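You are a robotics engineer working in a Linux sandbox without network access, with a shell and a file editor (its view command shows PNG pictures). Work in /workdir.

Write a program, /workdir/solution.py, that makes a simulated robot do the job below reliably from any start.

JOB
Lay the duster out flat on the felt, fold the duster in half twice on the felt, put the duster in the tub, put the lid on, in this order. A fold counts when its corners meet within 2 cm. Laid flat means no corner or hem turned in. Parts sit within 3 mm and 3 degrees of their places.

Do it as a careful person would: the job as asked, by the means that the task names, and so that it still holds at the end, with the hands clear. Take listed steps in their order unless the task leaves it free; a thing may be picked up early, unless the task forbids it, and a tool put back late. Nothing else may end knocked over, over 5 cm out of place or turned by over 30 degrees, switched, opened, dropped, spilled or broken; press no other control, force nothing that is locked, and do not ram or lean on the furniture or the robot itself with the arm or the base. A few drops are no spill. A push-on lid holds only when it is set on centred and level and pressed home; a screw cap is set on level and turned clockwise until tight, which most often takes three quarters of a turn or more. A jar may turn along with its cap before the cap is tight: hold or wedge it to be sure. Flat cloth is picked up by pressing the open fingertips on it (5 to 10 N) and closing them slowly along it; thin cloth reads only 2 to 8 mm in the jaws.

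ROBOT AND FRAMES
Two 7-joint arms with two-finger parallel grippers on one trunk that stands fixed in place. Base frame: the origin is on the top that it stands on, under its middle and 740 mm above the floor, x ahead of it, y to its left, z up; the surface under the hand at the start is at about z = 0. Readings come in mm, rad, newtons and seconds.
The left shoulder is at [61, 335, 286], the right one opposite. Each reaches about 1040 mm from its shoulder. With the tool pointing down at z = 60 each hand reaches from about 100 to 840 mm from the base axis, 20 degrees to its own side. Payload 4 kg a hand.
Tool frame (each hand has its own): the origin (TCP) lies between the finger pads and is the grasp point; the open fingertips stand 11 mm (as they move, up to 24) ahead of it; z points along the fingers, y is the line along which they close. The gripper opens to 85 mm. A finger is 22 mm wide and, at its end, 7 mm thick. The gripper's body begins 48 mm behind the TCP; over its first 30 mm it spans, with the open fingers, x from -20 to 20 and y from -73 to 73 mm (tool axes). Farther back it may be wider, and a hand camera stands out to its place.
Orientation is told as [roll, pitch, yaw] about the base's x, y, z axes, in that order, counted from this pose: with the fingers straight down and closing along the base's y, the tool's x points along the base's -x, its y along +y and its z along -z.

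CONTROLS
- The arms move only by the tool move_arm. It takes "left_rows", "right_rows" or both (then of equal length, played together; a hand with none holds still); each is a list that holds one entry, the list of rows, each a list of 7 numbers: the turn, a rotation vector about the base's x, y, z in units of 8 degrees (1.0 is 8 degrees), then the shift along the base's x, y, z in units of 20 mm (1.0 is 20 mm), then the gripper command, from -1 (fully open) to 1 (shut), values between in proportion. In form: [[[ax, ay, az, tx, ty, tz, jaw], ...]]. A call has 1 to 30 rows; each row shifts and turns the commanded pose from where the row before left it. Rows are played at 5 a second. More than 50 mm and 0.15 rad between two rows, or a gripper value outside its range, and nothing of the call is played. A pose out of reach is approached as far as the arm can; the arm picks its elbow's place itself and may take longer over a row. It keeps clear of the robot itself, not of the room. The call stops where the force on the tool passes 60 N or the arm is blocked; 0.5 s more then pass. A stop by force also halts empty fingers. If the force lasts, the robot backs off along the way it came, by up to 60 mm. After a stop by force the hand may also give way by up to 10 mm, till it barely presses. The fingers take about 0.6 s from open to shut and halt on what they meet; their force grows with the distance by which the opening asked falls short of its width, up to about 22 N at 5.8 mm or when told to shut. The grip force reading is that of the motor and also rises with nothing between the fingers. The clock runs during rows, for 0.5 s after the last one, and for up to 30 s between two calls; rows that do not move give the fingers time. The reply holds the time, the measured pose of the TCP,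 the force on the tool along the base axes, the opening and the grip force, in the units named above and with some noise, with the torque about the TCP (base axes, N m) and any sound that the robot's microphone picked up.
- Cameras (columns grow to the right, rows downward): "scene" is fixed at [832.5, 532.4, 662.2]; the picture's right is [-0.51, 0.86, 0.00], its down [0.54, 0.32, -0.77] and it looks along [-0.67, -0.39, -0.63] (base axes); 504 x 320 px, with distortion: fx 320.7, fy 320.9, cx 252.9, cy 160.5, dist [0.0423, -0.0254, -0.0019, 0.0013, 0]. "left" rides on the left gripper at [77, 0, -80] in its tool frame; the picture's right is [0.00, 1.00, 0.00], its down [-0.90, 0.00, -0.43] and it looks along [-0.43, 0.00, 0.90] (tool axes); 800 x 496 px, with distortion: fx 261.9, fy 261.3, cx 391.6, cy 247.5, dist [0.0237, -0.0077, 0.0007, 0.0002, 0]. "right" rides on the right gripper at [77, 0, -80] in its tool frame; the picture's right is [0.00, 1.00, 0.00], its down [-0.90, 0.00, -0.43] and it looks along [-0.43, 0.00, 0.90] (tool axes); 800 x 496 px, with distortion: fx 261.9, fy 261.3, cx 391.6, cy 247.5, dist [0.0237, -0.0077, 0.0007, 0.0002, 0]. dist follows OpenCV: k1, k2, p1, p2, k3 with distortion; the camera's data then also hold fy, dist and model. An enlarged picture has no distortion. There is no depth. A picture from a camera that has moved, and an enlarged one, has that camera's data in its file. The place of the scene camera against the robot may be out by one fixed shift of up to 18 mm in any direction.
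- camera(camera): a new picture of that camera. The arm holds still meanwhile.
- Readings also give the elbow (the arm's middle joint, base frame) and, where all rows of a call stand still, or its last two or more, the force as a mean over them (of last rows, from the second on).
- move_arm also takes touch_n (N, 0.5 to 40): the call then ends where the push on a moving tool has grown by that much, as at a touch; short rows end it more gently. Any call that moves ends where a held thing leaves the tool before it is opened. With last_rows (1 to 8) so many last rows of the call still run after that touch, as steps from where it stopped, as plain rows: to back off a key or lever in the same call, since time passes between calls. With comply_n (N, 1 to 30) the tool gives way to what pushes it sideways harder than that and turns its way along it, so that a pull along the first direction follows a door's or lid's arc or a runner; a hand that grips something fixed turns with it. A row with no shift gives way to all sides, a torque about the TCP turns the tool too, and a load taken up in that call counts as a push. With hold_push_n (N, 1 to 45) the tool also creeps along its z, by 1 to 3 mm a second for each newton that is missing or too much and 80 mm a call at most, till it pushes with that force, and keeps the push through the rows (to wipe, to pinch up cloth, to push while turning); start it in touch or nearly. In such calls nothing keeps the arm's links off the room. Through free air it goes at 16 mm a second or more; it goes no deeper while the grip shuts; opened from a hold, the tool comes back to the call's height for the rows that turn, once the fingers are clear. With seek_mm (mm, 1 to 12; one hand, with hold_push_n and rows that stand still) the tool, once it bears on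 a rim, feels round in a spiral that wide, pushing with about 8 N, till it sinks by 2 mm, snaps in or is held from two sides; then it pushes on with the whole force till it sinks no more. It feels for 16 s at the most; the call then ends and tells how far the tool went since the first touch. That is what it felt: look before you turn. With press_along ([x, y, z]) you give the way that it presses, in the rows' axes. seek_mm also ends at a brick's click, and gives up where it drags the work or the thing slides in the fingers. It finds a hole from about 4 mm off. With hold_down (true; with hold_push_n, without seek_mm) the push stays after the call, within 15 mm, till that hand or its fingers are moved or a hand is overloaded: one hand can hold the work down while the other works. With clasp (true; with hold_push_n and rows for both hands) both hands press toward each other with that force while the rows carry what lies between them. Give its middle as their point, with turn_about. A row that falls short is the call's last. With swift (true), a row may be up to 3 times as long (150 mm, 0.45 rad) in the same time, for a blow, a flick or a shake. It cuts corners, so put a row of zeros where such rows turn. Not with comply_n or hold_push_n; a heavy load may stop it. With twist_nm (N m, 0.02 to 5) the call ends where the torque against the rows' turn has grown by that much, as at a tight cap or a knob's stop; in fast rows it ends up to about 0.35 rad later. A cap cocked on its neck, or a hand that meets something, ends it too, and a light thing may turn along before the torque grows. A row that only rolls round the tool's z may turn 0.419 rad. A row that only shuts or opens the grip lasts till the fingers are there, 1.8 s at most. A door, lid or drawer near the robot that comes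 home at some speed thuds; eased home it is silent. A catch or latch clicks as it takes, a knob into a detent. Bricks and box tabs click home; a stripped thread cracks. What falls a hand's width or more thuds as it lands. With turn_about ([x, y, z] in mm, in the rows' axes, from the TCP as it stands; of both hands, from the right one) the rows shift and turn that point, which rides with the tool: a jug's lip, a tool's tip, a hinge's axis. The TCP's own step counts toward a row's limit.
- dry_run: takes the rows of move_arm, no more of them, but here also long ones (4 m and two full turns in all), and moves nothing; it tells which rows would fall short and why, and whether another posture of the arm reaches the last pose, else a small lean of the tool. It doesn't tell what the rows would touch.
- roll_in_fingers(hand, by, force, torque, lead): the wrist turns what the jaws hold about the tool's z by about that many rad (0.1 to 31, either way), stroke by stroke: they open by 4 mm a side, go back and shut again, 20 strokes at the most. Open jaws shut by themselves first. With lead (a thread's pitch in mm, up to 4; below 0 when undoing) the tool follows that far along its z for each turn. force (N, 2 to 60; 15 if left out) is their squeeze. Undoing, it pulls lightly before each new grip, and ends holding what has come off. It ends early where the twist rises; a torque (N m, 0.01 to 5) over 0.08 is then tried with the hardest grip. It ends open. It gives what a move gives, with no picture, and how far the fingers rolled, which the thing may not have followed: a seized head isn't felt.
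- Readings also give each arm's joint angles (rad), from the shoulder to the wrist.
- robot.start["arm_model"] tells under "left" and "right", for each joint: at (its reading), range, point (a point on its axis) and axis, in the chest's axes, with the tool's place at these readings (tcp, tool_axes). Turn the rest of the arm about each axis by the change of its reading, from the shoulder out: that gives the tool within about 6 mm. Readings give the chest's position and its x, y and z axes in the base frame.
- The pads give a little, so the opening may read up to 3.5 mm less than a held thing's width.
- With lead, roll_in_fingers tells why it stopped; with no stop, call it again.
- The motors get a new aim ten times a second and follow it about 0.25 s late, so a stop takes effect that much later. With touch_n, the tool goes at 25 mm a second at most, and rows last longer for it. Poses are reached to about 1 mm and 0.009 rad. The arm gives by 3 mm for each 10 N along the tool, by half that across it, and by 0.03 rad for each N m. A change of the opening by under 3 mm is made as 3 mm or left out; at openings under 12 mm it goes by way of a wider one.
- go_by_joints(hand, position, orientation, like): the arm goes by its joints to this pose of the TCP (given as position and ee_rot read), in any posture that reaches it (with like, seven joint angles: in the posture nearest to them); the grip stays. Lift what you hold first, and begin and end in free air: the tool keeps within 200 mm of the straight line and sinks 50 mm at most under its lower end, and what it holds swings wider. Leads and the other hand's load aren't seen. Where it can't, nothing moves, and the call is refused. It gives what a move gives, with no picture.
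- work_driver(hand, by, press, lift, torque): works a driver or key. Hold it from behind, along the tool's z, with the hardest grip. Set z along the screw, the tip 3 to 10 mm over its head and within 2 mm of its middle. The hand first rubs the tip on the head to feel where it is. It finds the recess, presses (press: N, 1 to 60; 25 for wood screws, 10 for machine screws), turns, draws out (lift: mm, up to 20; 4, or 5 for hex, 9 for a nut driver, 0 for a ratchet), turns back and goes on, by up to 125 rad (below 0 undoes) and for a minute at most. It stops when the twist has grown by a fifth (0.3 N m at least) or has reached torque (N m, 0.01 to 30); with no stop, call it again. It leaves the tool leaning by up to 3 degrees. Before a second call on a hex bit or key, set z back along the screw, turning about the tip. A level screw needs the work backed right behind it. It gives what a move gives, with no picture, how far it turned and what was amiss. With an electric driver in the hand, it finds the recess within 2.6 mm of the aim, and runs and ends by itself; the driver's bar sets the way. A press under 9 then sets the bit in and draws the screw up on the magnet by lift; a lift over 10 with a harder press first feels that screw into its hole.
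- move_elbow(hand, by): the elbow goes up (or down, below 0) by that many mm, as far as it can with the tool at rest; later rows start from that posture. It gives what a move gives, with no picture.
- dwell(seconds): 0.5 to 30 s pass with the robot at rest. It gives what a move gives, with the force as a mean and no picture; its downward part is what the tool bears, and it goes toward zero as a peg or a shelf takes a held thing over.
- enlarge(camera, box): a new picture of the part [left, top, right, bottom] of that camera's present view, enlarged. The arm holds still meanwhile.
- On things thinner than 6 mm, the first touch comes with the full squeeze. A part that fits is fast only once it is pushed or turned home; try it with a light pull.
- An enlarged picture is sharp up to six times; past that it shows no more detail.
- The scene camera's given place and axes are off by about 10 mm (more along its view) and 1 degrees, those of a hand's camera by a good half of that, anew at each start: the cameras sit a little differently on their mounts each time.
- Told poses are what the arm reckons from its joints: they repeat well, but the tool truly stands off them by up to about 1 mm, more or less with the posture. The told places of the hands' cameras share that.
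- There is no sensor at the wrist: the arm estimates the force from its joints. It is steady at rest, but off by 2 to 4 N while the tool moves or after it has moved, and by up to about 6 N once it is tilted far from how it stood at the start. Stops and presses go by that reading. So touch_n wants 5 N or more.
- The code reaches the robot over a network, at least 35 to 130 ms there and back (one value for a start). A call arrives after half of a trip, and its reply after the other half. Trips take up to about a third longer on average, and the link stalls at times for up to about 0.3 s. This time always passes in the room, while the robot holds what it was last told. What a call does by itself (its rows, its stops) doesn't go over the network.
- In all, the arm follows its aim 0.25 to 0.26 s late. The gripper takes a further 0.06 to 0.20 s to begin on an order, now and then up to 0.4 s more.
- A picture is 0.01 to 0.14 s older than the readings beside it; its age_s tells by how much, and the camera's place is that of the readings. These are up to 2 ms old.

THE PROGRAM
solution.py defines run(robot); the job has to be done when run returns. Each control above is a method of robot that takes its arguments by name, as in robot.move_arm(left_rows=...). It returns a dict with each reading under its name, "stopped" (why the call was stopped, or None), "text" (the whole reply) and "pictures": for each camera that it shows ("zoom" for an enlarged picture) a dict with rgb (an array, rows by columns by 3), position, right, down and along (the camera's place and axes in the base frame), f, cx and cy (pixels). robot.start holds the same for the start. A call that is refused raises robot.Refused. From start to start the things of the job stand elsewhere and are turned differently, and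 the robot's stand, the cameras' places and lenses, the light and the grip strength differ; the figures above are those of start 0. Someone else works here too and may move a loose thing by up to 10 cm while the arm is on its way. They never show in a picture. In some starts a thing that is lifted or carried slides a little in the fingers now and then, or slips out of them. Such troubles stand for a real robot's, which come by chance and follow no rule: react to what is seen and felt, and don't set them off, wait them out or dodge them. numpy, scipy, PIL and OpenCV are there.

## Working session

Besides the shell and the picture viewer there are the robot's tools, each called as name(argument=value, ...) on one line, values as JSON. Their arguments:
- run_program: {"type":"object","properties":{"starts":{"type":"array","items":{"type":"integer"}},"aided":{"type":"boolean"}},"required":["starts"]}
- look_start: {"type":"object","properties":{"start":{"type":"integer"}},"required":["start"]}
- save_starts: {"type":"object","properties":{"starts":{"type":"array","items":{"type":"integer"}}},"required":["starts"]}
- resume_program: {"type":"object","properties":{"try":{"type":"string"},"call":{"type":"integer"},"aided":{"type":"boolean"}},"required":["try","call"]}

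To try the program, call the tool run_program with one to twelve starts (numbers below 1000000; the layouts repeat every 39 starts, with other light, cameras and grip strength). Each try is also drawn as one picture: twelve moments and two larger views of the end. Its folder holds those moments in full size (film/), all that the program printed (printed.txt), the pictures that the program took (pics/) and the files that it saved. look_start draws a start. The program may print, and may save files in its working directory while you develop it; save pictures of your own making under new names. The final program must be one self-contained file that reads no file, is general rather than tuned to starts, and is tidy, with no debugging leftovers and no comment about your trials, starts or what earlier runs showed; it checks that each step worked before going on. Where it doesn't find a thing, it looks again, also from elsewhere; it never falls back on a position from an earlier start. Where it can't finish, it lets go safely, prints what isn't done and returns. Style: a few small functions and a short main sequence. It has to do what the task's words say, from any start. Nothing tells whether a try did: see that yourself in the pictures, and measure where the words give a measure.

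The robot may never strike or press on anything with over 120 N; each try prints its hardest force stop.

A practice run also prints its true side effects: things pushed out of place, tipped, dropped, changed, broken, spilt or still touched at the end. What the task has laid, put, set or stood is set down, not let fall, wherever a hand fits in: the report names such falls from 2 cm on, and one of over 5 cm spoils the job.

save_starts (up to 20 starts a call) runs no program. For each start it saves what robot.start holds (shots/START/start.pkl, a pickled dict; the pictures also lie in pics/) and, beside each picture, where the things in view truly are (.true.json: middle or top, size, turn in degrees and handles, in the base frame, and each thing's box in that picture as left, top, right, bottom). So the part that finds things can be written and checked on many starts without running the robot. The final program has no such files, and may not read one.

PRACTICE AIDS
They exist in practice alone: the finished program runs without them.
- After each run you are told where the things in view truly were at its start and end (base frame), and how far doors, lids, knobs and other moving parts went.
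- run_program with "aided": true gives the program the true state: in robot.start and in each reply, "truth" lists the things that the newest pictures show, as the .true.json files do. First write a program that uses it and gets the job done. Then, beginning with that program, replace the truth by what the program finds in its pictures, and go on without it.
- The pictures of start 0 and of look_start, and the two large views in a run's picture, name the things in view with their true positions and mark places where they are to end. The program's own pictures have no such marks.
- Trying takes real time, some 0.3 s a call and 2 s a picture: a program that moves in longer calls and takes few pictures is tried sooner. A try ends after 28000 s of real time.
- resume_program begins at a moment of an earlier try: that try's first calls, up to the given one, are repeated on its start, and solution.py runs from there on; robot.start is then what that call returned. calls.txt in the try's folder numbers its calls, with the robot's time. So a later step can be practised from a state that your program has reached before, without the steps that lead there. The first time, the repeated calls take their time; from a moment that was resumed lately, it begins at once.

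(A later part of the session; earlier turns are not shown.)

```bash
cd /workdir; cat src/d_bench.py src/e_cloth.py
```

```text
# ---------------------------------------------------------------- the workplace

class Bench:
    """What is known of the table and the things on it, and the hands that work there."""

    def __init__(self, robot):
        self.robot, self.arms = robot, Arms(robot)
        self.random = np.random.default_rng(0)
        self.mounts, self.creeps, self.last_held, self.hitches = {}, {}, [], 0
        self.felt = self.tub = self.lid = self.wall = self.duster = self.middle = self.view = self.drape = self.hem = None

    def has_time(self):
        self.arms.state = self.robot.dwell(seconds=0.5)
        return self.arms.state['t'] < PATIENCE

    def strain(self, hand, pose):
        """The cost of a pose, from the arm's limits and from nearness to things; 0 is easy."""
        balls, excess = arm_balls(hand, pose)
        at, z, radius = balls[:, 0] + 1j * balls[:, 1], balls[:, 2], balls[:, 3]
        gaps = [gap(balls, MAST_BALLS) - 10, gap(balls[:len(HAND_BALLS)], BASE_BALLS) - 10, (z - radius)[4:].min(),
                FELT_TO_WALL - 50 - (along(at - self.felt.at, self.wall) + radius).max()]
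        for thing, top in ((self.tub, TUB.top), (self.lid, LID.top)):
            if thing and outside(thing, pose.at) > -35:
                gaps.append((np.hypot(np.maximum(outside(thing, at), 0), np.maximum(z - top, 0)) - radius).min() - 14)
        return sum(max(0, e) ** 2 for e in excess + [(12 - g) / 5 for g in gaps])

    def stance(self, hand, pose, leans=ANY_LEAN, back=0):
        """(cost, pose) for the easiest of these leans, added to the pose's own and then backed off along the tool."""
        best = np.inf, pose
        for lean in leans:
            if abs(lean) ** 2 * 6 >= best[0]:
                break
            leant = backed_off(pose._replace(lean=pose.lean + lean), back)
            best = min(best, (abs(lean) ** 2 * 6 + self.strain(hand, leant), leant), key=cost_of)
        return best

    def trouble(self, path):
        """The worst strain and crowding on the way along the path."""
        now, worst = self.arms.poses(), 0
        for stop in path:
            goal = {**now, **stop}
            for share in (0.34, 0.67, 1) if goal != now else ():
                poses = {hand: between(now[hand], goal[hand], share) for hand in HANDS}
                worst = max(worst, crowding(poses) + sum(self.strain(hand, poses[hand]) for hand in stop))
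            now = goal
        return worst

    def travel(self, goals):
        """Takes the hands through the air to these poses, by a way that is clear of the room and the robot."""
        now, found = self.arms.poses(), []
        if max(self.strain(hand, goal) for hand, goal in goals.items()) > 2 * OUT:
            raise Hitch('there is no room for the arm')
        bound = max(crowding({**now, **ends}) + sum(self.strain(hand, ends[hand]) for hand in goals) for ends in (now, goals))
        for path in air_paths(now, goals):
            cost = self.trouble(path) - bound
            if cost > 1:
                found.append((cost, path))
            elif self.arms.can_follow(path):
                break
        else:
            path = next((path for cost, path in sorted(found, key=cost_of)[:5] if cost < OUT and self.arms.can_follow(path)), None)
            if not path:
                raise Hitch('no clear way for the ' + ' and '.join(goals) + ' arm')
        self.arms.follow(path)
        self.arms.right_elbows(goals)

    def resting(self, hand, busy):
        """A pose for this hand that is over the table and out of the way of the other one's poses."""
        now, taken = self.arms.pose(hand), np.vstack([arm_balls(OTHER[hand], pose)[0] for pose in busy])

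        def cost(pose):
            strain = max(self.strain(hand, stop) for stop in air_way(hand, now, pose, 130, 1)[1:])
            apart = gap(arm_balls(hand, pose)[0], taken)
            off_table = max(0, along(self.felt.at - pose.at, self.wall) - 100) / 25
            return strain + off_table + abs(pose.at - now.at) / 300 - min(abs(pose.at - busy[0].at), 450) / 60 - min(apart, 150) / 15
        places = SHOULDER[hand] + 380 * np.exp(1j * np.radians(np.arange(-105, 106, 15)))
        return min([Pose(at, 230, bearing(hand, at) - np.pi, 0j) for at in places] + [now] * int(now.z > 150), key=cost)

    def go(self, goals, then=()):
        """Takes hands to their goals, and an idle hand out of the way of these and of the path that follows."""
        for idle in set(HANDS) - set(goals):
            rest = self.resting(idle, [stop[OTHER[idle]] for stop in (goals, *then)])
            if rest != self.arms.pose(idle):
                goals = {**goals, idle: rest}
        try:
            self.travel(goals)
        except Hitch:
            self.make_room(goals)
            self.travel(goals)

    def make_room(self, goals):
        """Takes the empty hands apart; one that finds no clear way makes a short step to where it is less cramped."""
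        for hand in [hand for hand in HANDS * 2 if not self.arms.holds(hand)]:
            now, other = self.arms.pose(hand), OTHER[hand]
            try:
                self.travel({hand: self.resting(hand, [self.arms.pose(other), goals.get(other, self.arms.pose(other))])})
            except Hitch:
                steps = [now._replace(at=now.at + 80 * way, z=max(now.z, 100)) for way in np.exp(1j * np.pi / 4 * np.arange(8))]
                steps.sort(key=lambda step: self.trouble([{hand: step}]) + self.strain(hand, step) - abs(step.at - self.arms.pose(other).at) / 50)
                for step in steps[:3]:
                    if self.arms.can_follow([{hand: step}]):
                        self.arms.follow([{hand: step}], 20)
                        break

    def outlooks(self, at, back, hands=HANDS, axis=None):
        """(cost, hand, pose) for looking down on a place, the best first."""
        found = []
        for hand, way in product(hands, (axis or self.felt.axis) * QUARTERS):
            yaw = wound(hand, at, np.angle(way))
            cost, pose = self.stance(hand, Pose(at + way * (300 - back) / 3.5, 0, yaw, 0j), back=back)
            x, y, _ = attitude(pose).apply([-77, 0, 104])
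            cost += (abs(pose.at + complex(x, y) - at) / 80) ** 2 + abs(yaw - self.arms.pose(hand).yaw) / 4
            found.append((cost + abs(at - SHOULDER[hand]) / 500 + (hand not in self.mounts), hand, pose))
        return sorted(found, key=cost_of)

    def picture(self, camera, close=False):
        if close:
            picture = self.robot.enlarge(camera=camera, box=[140, 0, 660, 322])['pictures']['zoom']
        else:
            picture = self.robot.camera(camera=camera)['pictures'][camera]
        return View(picture, self.mounts.get(camera, np.zeros(6)))

    def view_from(self, outlooks, close=True):
        """A picture from the first of these outlooks that a hand gets to."""
        for _, hand, pose in outlooks[:4]:
            self.arms.jaws[hand] = OPEN
            try:
                self.go({hand: pose})
            except Hitch:
                continue
            self.view = self.picture(hand, close)
            return self.view
        raise Hitch('no hand gets to look there')

    def all_views(self):
        return [self.picture(camera) for camera in ('scene',) + HANDS]

    def calibrate(self, hand):
        """Finds the felt exactly, and how the hand's camera sits on its mount, from views of the felt's edges."""
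        views, outlooks = [], self.outlooks(self.felt.at, 380, [hand])
        ordered = sorted(outlooks[:3], key=lambda outlook: outlook[2].yaw)
        if abs(ordered[0][2].yaw - self.arms.pose(hand).yaw) > abs(ordered[-1][2].yaw - self.arms.pose(hand).yaw):
            ordered.reverse()
        for outlook in ordered:
            try:
                views.append(self.view_from([outlook], close=False))
            except Hitch:
                continue
        felt = len(views) > 1 and search(views, FELT, self.felt.at, 120)
        felt = felt and refine(views, FELT, felt, calibrate=True)
        if not felt:
            raise Hitch('the felt is not seen from above')
        self.felt, self.mounts[hand] = felt, views[0].mount
        return views

    def look_down(self, at, back, axis=None):
        """A close view of the place from above, by a calibrated camera."""
        hand = self.outlooks(at, back, axis=axis)[0][1]
        if hand not in self.mounts:
            self.calibrate(hand)
        return self.view_from(self.outlooks(at, back, [hand], axis))

    def measure(self, kind, guess):
        """The tub's or the lid's exact place, looked for near the guess and then all over the table."""
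        for _ in range(4):
            if guess:
                view = self.look_down(guess.at, 235 + kind.top, guess.axis)
                seen = search([view], kind, guess.at, 130)
                exact = seen and abs(seen.at - guess.at) < 30 and refine([view], kind, seen)
                if exact and abs(exact.side - kind.side) < 9:
                    return exact
            guess = guess and seen or search(self.all_views(), kind, self.felt.at, 550)
        raise Hitch(f'the {kind.name} is not to be seen')

    def keep_track(self, view):
        """Measures the tub or the lid anew if the view shows it away from its place."""
        for name, kind in (('tub', TUB), ('lid', LID)):
            if strayed(view, kind, getattr(self, name)):
                with suppress(Hitch):
                    setattr(self, name, self.measure(kind, getattr(self, name)))
                    plan_lays(self)

    def outline(self):
        """The duster's outline from above; it is looked for where it was last and then all over the table."""
        for _ in range(5):
            ring = duster_ring([self.look_down(self.duster, 300)], self.duster, 330, 1.2, self.felt, self.tub)
            if ring is not None and abs(ring.mean() - self.duster) < 70:
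                self.duster = ring.mean()
                self.keep_track(self.view)
                return ring
            if ring is None:
                ring = duster_ring(self.all_views(), self.felt.at, 650, 4, self.felt, self.tub)
            self.duster = self.felt.at + 300 * self.random.normal(size=2) @ [1, 1j] if ring is None else ring.mean()
        raise Hitch('the duster is not to be seen')


def cost_of(entry):
    return entry[0]


def survey(bench):
    """Looks for the things, and where one is missed, again with the cameras higher up and turned."""
    for turn in (0.6, -0.6, 1.2, 0):
        try:
            return find_things(bench)
        except Hitch:
            bench.arms.play(bench.arms.rows([{hand: pose._replace(z=330, yaw=bearing(hand, pose.at) - np.pi + turn)
                                              for hand, pose in bench.arms.poses().items()}], 40, 0.14))
    find_things(bench)


def find_things(bench):
    """Finds the felt, the wall, the tub, the lid and the duster."""
    views = bench.all_views()
    felt = bench.felt = search(views, FELT, 300, 700)
    if not felt:
        raise Hitch('the felt is not to be seen')
    tub, lid = search(views, TUB, felt.at, 450), search(views, LID, felt.at, 550)
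    # The felt lies at the table's front edge, so nothing stands beyond that side; the wall is opposite.
    standing = np.array([MAST, *SHOULDER.values()] + [thing.at for thing in (tub, lid) if thing]) - felt.at
    bench.wall = -min(felt.axis * QUARTERS, key=lambda way: along(standing, way).max())
    views += bench.calibrate(bench.outlooks((tub or felt).at, 285)[0][1])
    bench.tub = bench.measure(TUB, tub)
    bench.lid = bench.measure(LID, search(views, LID, felt.at, 550))
    ring = duster_ring(views, felt.at, 650, 4, bench.felt, bench.tub)
    bench.duster = felt.at if ring is None else ring.mean()
    plan_lays(bench)


# ---------------------------------------------------------------- pinching and laying cloth

def middle_of(poses):
    return np.mean([pose.at for pose in poses.values()])


def stances(bench, poses):
    """(cost, poses) with the leans that the arms need; near the table a hand's two fingers stay level."""
    cost, leant = 0, {}
    for hand, pose in poses.items():
        way, inward = np.exp(1j * pose.yaw), middle_of(poses) - pose.at
        splay = way * along(inward, way) / (abs(inward) + 1) * max(0, 100 - abs(inward)) / 800
        strain, leant[hand] = bench.stance(hand, pose._replace(lean=pose.lean + splay), ANY_LEAN if pose.z > 40 else SIDE_LEAN * way)
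        cost += strain
    return cost + crowding(leant), leant


def spanning(poses, span):
    return {hand: pose._replace(at=middle_of(poses) + span / 2 * unit(pose.at - middle_of(poses))) for hand, pose in poses.items()}


def span_of(poses):
    return abs(poses['left'].at - poses['right'].at)


def touching(poses):
    """The poses shifted so that the lower edges of leaning fingertips touch where their middles were."""
    return {hand: pose._replace(at=pose.at + 9 * pose.lean / max(abs(pose.lean), 0.2)) for hand, pose in poses.items()}


def pinch_stances(bench, grips):
    """(cost, poses) for every way to share the grips out among the hands, the best first."""
    found = []
    for hands, sides in product(permutations(HANDS, len(grips)), product((1j, -1j), repeat=len(grips))):
        cost, poses = stances(bench, {hand: Pose(grip.at, 0, wound(hand, grip.at, np.angle(grip.inward * side)), 0j)
                                      for hand, grip, side in zip(hands, grips, sides)})
        found.append((cost, touching(poses)))
    return sorted(found, key=cost_of)


def clutter(bench, points, overhang=-14):
    """The cost of cloth lying at these points, off the felt or against other things."""
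    gaps = [overhang - outside(bench.felt, points), FELT.side / 2 + along(points - bench.felt.at, bench.wall),
            outside(bench.tub, points) - 26, outside(bench.lid, points) - 12]
    gaps += [abs(points - post) - 66 for post in (MAST, *SHOULDER.values())]
    return sum((max(0, -gap.min()) / 11) ** 2 for gap in gaps)


def rectangle(length, width):
    ring = np.exp(2j * np.pi * np.arange(48) / 48)
    ring /= np.maximum(abs(ring.real), abs(ring.imag))
    return (ring.real * length + 1j * ring.imag * width) / 2


def lay_plans(bench, held, ahead, lay, limit=OUT):
    """(cost, way, path) for hanging the cloth over a spot's far end (4 stops) and drawing it down; the best first."""
    middle, height, plans = middle_of(held), max(pose.z for pose in held.values()), []
    high = lay.length + 50
    for spot_cost, centre, way in lay.spots:
        end, turn = centre + way * lay.behind, np.angle(way / ahead)
        across = end - way * lay.run - middle
        stops = [(middle + across * share, turn * share, max(z * high, min(height, high)))
                 for share, z in ((0, 0.45), (0.3, 0.9), (0.65, 1), (1, 1))]
        stops += [(end + way * s, turn, z) for s, z in ((15 - lay.run, lay.length + 22), (130 - lay.run, lay.length - 35),
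                                                        (-lay.length / 2 + 8, lay.length / 2 - 5), (-15, 32), (10, 14), (0, 2))]
< truncated lines 297-373 >
...  wipe_off(bench, width + 6)
        raise Hitch('the pinch did not hold')


def hang(bench, hands, ahead, lay):
    """Carries the cloth to where it hangs ready to be laid; returns the way that it will be drawn and that path."""
    for _, way, path in lay_plans(bench, bench.arms.poses(hands), ahead, lay, 2 * OUT)[:6]:
        if bench.arms.can_follow(path):
            bench.arms.follow(path[:4])
            bench.arms.right_elbows(hands)
            bench.duster = middle_of(path[-1]) - way * lay.behind
            return way, path[4:]
    raise Hitch('there is no way to lay the duster from this hold')


def wipe_off(bench, width):
    """Lets go of a pinch on the table: the fingers press and wipe back the way they crept as they open."""
    arms = bench.arms
    held = arms.poses(bench.creeps)
    arms.rub({hand: -1.47 * bench.creeps[hand] * np.exp(1j * pose.yaw) for hand, pose in held.items()}, width, 5, 3)
    arms.rise(held, 70)


def set_down(bench):
    """After a hitch: one hand lowers what is still held, on the felt if it can; then the hands let go and rise."""
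    arms = bench.arms
    bench.hitches += 1
    high = [hand for hand in HANDS if arms.holds(hand) and arms.pose(hand).z > 40]
    if high:
        hand = min(high, key=lambda hand: abs(bench.middle - SHOULDER[hand]))
        arms.set_jaws([OTHER[hand]], 45)
        with suppress(Hitch):
            yaw = bearing(hand, bench.middle) - bearing(hand, arms.pose(hand).at) + arms.pose(hand).yaw
            bench.go({hand: bench.stance(hand, Pose(bench.middle, 60, yaw, 0j))[1]})
        arms.feel([{hand: arms.pose(hand)._replace(z=10)}], 20, 10)
        bench.duster = arms.pose(hand).at
    for hand in HANDS:
        arms.set_jaws([hand], max(arms.jaws[hand], 45))
    for hand in HANDS:
        if arms.pose(hand).z < 90:
            arms.play(arms.rows([{hand: backed_off(arms.pose(hand), 90 - arms.pose(hand).z)}], 25, 0.14))


def felt_spots(bench, length, width, onward):
    """The best (cost, middle, way)s for cloth of this size on the felt; onward(middle, way) costs the next step."""
    spots, shape = [], rectangle(length, width)
    room = (FELT.side - width) / 2 - 12
    for way in bench.felt.axis * np.exp(2j * np.pi * np.arange(24) / 24):
        fits = sorted([(clutter(bench, middle + way * shape) + abs(middle - bench.middle) / 400, middle)
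                       for middle in grid(bench.felt.at, room, room / 4, bench.felt.axis).ravel()], key=cost_of)
        spots += [(cost, middle, way) for cost, middle in fits if cost < fits[0][0] + 1]
    spots = sorted(spots, key=cost_of)
    spots = [spot for spot in spots if spot[0] < spots[0][0] + 4]
    spots = sorted([(cost + onward(middle, way), middle, way) for cost, middle, way in spots[::len(spots) // 150 + 1]], key=cost_of)
    kept = []
    for cost, middle, way in spots:
        if not any(abs(way - other) < 0.3 and abs(middle - near) < 45 for _, near, other in kept):
            kept.append((cost - spots[0][0], middle, way))
    return kept[:16]


# ---------------------------------------------------------------- spreading the duster

CORNER_WIDTH, PEEL_WIDTH, CREASE_WIDTH = 38, 32, 46
GRIP_TURNS = ((0, 0), (2.5, 0.7), (2.5, -0.7))  # (doubt, turn of the fingers from a corner's diagonal)s


def corner_grip(corner, peel, turn=0):
    """At its tip the fingers take all layers of a corner; farther in they peel off the top one."""
    return Grip(corner.at + corner.inward * (40 if peel else np.clip(29 - corner.blunt, 18, 27)), corner.inward * np.exp(1j * turn))


def plan_lays(bench):
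    """Plans how the duster is laid on the felt, from a hem or from one corner, so that two hands reach it afterwards."""
    def two_hands(middle, outwards, size):
        return pinch_stances(bench, [Grip(middle + size * out, -out) for out in outwards])[0][0] / 2

    def onward(middle, way):
        costs = (extra + two_hands(middle, hem * unit(1 + np.array([1j, -1j])), 178) for extra, hem in ((0, -way), (1, 1j * way), (1, -1j * way)))
        tail, over_edge = next(costs), max(0, along(bench.felt.at - middle + 236 * way, bench.wall) - 150) / 50
        return over_edge + (tail if tail < 1.5 else min(tail, *costs))
    bench.middle = bench.felt.at
    bench.hem = Lay(266, 350, 114, felt_spots(bench, DUSTER_SIDE, DUSTER_SIDE, onward))
    bench.middle = middle = bench.hem.spots[0][1]
    kite = np.r_[np.linspace(-250, 200, 12), 100j, -100j]
    drapes = [(clutter(bench, middle + way * kite, 30) / 2 + min(two_hands(middle, (way, -way), 160), 6), middle, way)
              for way in bench.felt.axis * np.exp(2j * np.pi * np.arange(12) / 12)]
    bench.drape = Lay(380, 440, 165, sorted(drapes, key=cost_of))


def falseness(corner):
    """How little this looks like one of the duster's own corners, lying open."""
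    return min(max((corner.angle - np.pi / 2) / 0.25, (np.pi / 2 - corner.angle) / 0.8) + max(0, corner.blunt - 3) / 4, 4)


def spreading_moves(bench, ring, last_held=(), peel=False):
    """(doubt, move)s: two corners for two hands, best those of one hem; else any point of the outline for one hand."""
    corners, width, moves = corners_of(ring), PEEL_WIDTH if peel else CORNER_WIDTH, []
    for a, b in permutations(corners, 2):
        length, ahead = abs(b.at - a.at), -1j * unit(b.at - a.at)
        beyond = along(ring - a.at, ahead)
        if length > 150 + 50 * peel and beyond.max() < 25 - beyond.min():
            lesser, greater = sorted(map(falseness, (a, b)))
            doubt = lesser + greater / 2 + max(0, 285 - length) / 50 + 1.5 * (length > 325) + beyond.max() / 25
            doubt += sum(abs(corner.at - at) < 75 for corner in (a, b) for at in last_held) ** 2 * (len(last_held) - 1) * 0.6
            moves += [(doubt + one + other, Move([corner_grip(a, peel, turn), corner_grip(b, peel, other_turn)], width, ahead, bench.hem))
                      for (one, turn), (other, other_turn) in product(GRIP_TURNS, repeat=2)]
    for corner in corners:
        doubt = 11 + falseness(corner) - abs(corner.at - ring.mean()) / 150
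        moves.append((doubt, Move([corner_grip(corner, peel)], width, -corner.inward, bench.drape)))
    for point, inward in zip(ring[::25], 1j * unit(np.roll(ring, -8) - np.roll(ring, 8))[::25]):
        moves.append((15 + 4 * peel, Move([Grip(point + 24 * inward, inward)], CORNER_WIDTH, -inward, bench.drape)))
    return moves


def stretch(bench, sure):
    """Draws the hands apart until the cloth between them is taut: by a little where it is sure to be a whole hem."""
    arms = bench.arms

    def apart(by):
        return [spanning(arms.poses(), span_of(arms.poses()) + by)]
    arms.follow(apart(np.clip(234 - span_of(arms.poses()), 5, 12) if sure else 4), 3)
    if not sure and arms.feel(apart(max(266 - span_of(arms.poses()), 4)), 2, 3.5):
        arms.follow(apart(-5))


def draw_down(bench, path, width):
    """Lays the hanging duster along the path and lets go."""
    bench.arms.follow(path[:3], 25)
    bench.arms.right_elbows(path[0])
    bench.arms.follow(path[3:], 25)
    bench.last_held = [pose.at for pose in path[-1].values()]
    wipe_off(bench, width + 6)


def spread(bench, ring, moves):
    """One round of lifting the duster and laying it down again."""
    nearly_flat = area(ring) > 0.89 * DUSTER_SIDE ** 2
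    move, poses, path = best_move(bench, moves)
    hover(bench, poses, move.width, path, ring if nearly_flat else None)
    pinch(bench, poses, 7, [grip.inward * (move.width / 2 - 2) for grip in move.grips])
    try_hold(bench, poses, move.width)
    way, path = hang(bench, poses, move.ahead, move.lay)
    if len(poses) == 2:
        stretch(bench, nearly_flat and abs(move.grips[0].at - move.grips[1].at) > 238)
        widened = span_of(bench.arms.poses()) - span_of(path[0])
        path = [spanning(stop, span_of(stop) + widened) for stop in path]
        if widened > 20 or not bench.arms.can_follow(path):
            path = hang(bench, HANDS, way, move.lay)[1]
    draw_down(bench, path, move.width)


def straighten(bench, ends, slack):
    """Presses on both ends of a slack hem, if two hands reach them, and pulls it straight."""
    way = unit(ends[1] - ends[0])
    cost, poses = min((stances(bench, {hand: Pose(at, 0, wound(hand, at, np.angle(way * turn)), 0j) for hand, at, turn in zip(hands, ends, turns)})
                       for hands, turns in product(permutations(HANDS), product(QUARTERS, repeat=2))), key=cost_of)
    if cost < OUT / 2 and workable(bench, poses, [poses]):
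        hover(bench, poses, 0)
        touch_down(bench, poses)
        bench.arms.rub(dict(zip(poses, np.array([-1, 1]) * way * min(7 + slack / 2, 22))), 0, 6, 4)
        bench.arms.rise(HANDS, 60)


def smooth(bench, ring):
    quad = quad_of(ring)
    spots = quad + 26 * unit(ring.mean() - quad)
    for ends, slack in zip(zip(spots, np.roll(spots, -1)), DUSTER_SIDE - abs(np.roll(quad, -1) - quad)):
        if slack > 6:
            straighten(bench, ends, slack)


def tips_of(ring):
    """The four corners of the open duster, each with the place that it would have if it were pointed."""
    quad, tips = quad_of(ring), []
    for index, (before, corner, after) in enumerate(zip(np.roll(quad, 1), quad, np.roll(quad, -1))):
        inward = unit(unit(before - corner) + unit(after - corner))
        depth = along(ring - corner, inward)
        width = np.ptp(along(ring[depth < depth.min() + 8], 1j * inward))
        tips.append(Corner(corner, inward, 2 * np.arctan(width / 16), depth.min(), index))
    return tips


def turned_in(ring):
    return [tip for tip in tips_of(ring) if tip.blunt > 10 or tip.angle > 2.19]


def sweep_out(bench, ring, corner):
    """Pins the cloth behind a corner with one finger, while the other skims outward and opens what lies folded on top."""
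    arms, width = bench.arms, np.clip(2 * corner.blunt + 12, 38, 68)
    cost, poses = pinch_stances(bench, [Grip(corner.at + corner.inward * (width + 6), corner.inward)])[0]
    if cost < OUT:
        (hand, pose), = poses.items()
        poses = {hand: pose._replace(lean=pose.lean - 0.04 * corner.inward)}
        hover(bench, poses, 0)
        touch_down(bench, poses)
        arms.rub({hand: -corner.inward * width / 2}, width, 5, 4)
        arms.rise(poses, 100)
        if not still_there(bench.picture(hand), ring, 14 if hand in bench.mounts else 24):
            shake_off(bench, hand, corner.inward)


def shake_off(bench, hand, inward):
    """Frees a finger that the duster has come up with: it goes back down, draws inward wide open and shakes."""
    arms = bench.arms
    arms.feel([{hand: arms.pose(hand)._replace(z=8)}], 20, 8)
    arms.rub({hand: 30 * inward}, OPEN, 0, 0)
    arms.rise([hand], 40)
    arms.play(arms.rows([raised(arms.poses([hand]), by) for by in (35, 0) * 3 + (60,)], 45, 0.14))
    raise Hitch('the duster caught on a finger')


def turn_over(bench, ring, corner):
    """Lifts the duster by its sides, away from this corner, and lays it on its face: what was tucked under is on top."""
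    moves, lay = [], Lay(212, 296, 63, bench.hem.spots)
    for first in (corner.index + 1, corner.index + 2):
        a, b, c, d = np.roll(quad_of(ring), -first)
        across, ways = unit(b - a), (unit(d - a), unit(c - b))
        grips = [Grip(a + 80 * ways[0] + 18 * across, ways[0]), Grip(b + 80 * ways[1] - 18 * across, ways[1])]
        moves.append((0, Move(grips, CREASE_WIDTH, unit(sum(ways)), lay)))
    move, poses, path = best_move(bench, moves)
    hover(bench, poses, move.width, path, ring)
    pinch(bench, poses, 7)
    try_hold(bench, HANDS, move.width)
    path = hang(bench, HANDS, move.ahead, lay)[1]
    bench.arms.follow(path[:-2] + [raised(path[-1], 9)], 25)
    release_crease(bench)


def release_crease(bench):
    bench.last_held = [pose.at for pose in bench.arms.poses().values()]
    bench.arms.set_jaws(HANDS, 18)
    bench.arms.rise(HANDS, 70)


def lies_open(bench, ring, share, overhang=25):
    """Whether the duster lies on the felt as a square that covers this share of its full size."""
    quad = quad_of(ring)
    return (area(ring) > share * DUSTER_SIDE ** 2 and outside(bench.felt, ring).max() < overhang
            and abs(quad - np.roll(quad, 1)).min() > (share - 0.01) * DUSTER_SIDE)


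def lies_flat(bench, ring):
    """Whether the duster lies fully open on the felt, with four pointed corners and straight hems."""
    return (lies_open(bench, ring, 0.952, 8) and not turned_in(ring)
            and all(stray < 16 for _, _, stray in sides_of(ring, corners_of(ring))))


def sweep_corners(bench, ring, corners):
    for corner in corners:
        sweep_out(bench, ring, corner)
    return bench.outline() if corners else ring


def tidy(bench, ring):
    """Opens the corners of the open duster and straightens its hems, as far as that is needed; returns its outline then."""
    ring = sweep_corners(bench, ring, turned_in(ring))
    if lies_open(bench, ring, 0.9, 8) and not lies_flat(bench, ring) and all(tip.blunt < 13 for tip in tips_of(ring)):
        smooth(bench, ring)
        ring = bench.outline()
    return ring


def untuck(bench, ring):
    """Turns the duster over, opens the corners at its far end and lays it out from there."""
    def far(at):
        return min(abs(at - held) for held in bench.last_held) > 120
    turn_over(bench, ring, max(tips_of(ring), key=lambda corner: corner.blunt))
    ring = bench.outline()
    ring = sweep_corners(bench, ring, [corner for corner in turned_in(ring) if far(corner.at)])
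    spread(bench, ring, [(doubt + 6 * sum(not far(grip.at) for grip in move.grips), move) for doubt, move in spreading_moves(bench, ring)])


def flatten(bench, ring):
    """Lays the duster out, beginning with this outline, until it lies flat; returns its outline then."""
    stubborn = doubled = 0
    while bench.has_time():
        try:
            ring = bench.outline() if ring is None else ring
            doubled = doubled + 1 if 0.36 < area(ring) / DUSTER_SIDE ** 2 < 0.56 else 0
            if lies_open(bench, ring, 0.88) and bench.hitches < 2:
                ring = tidy(bench, ring)
                if lies_flat(bench, ring):
                    return ring
                stubborn += 3 if turned_in(ring) else 1
            elif lies_open(bench, ring, 0.83):
                stubborn += 1
            if stubborn > 2 and lies_open(bench, ring, 0.83) and not bench.hitches:
                stubborn = 0
                untuck(bench, ring)
            else:
                crowded = 6 * bench.hitches * (outside(bench.felt, ring.mean()) > 0)
                moves = spreading_moves(bench, ring, bench.last_held, peel=doubled > 1 and bench.hitches < 2)
                spread(bench, ring, [(doubt + crowded * len(move.grips), move) for doubt, move in moves])
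            bench.hitches = 0
        except Hitch:
            set_down(bench)
        ring = None
    raise Hitch('the duster does not come to lie flat')
```

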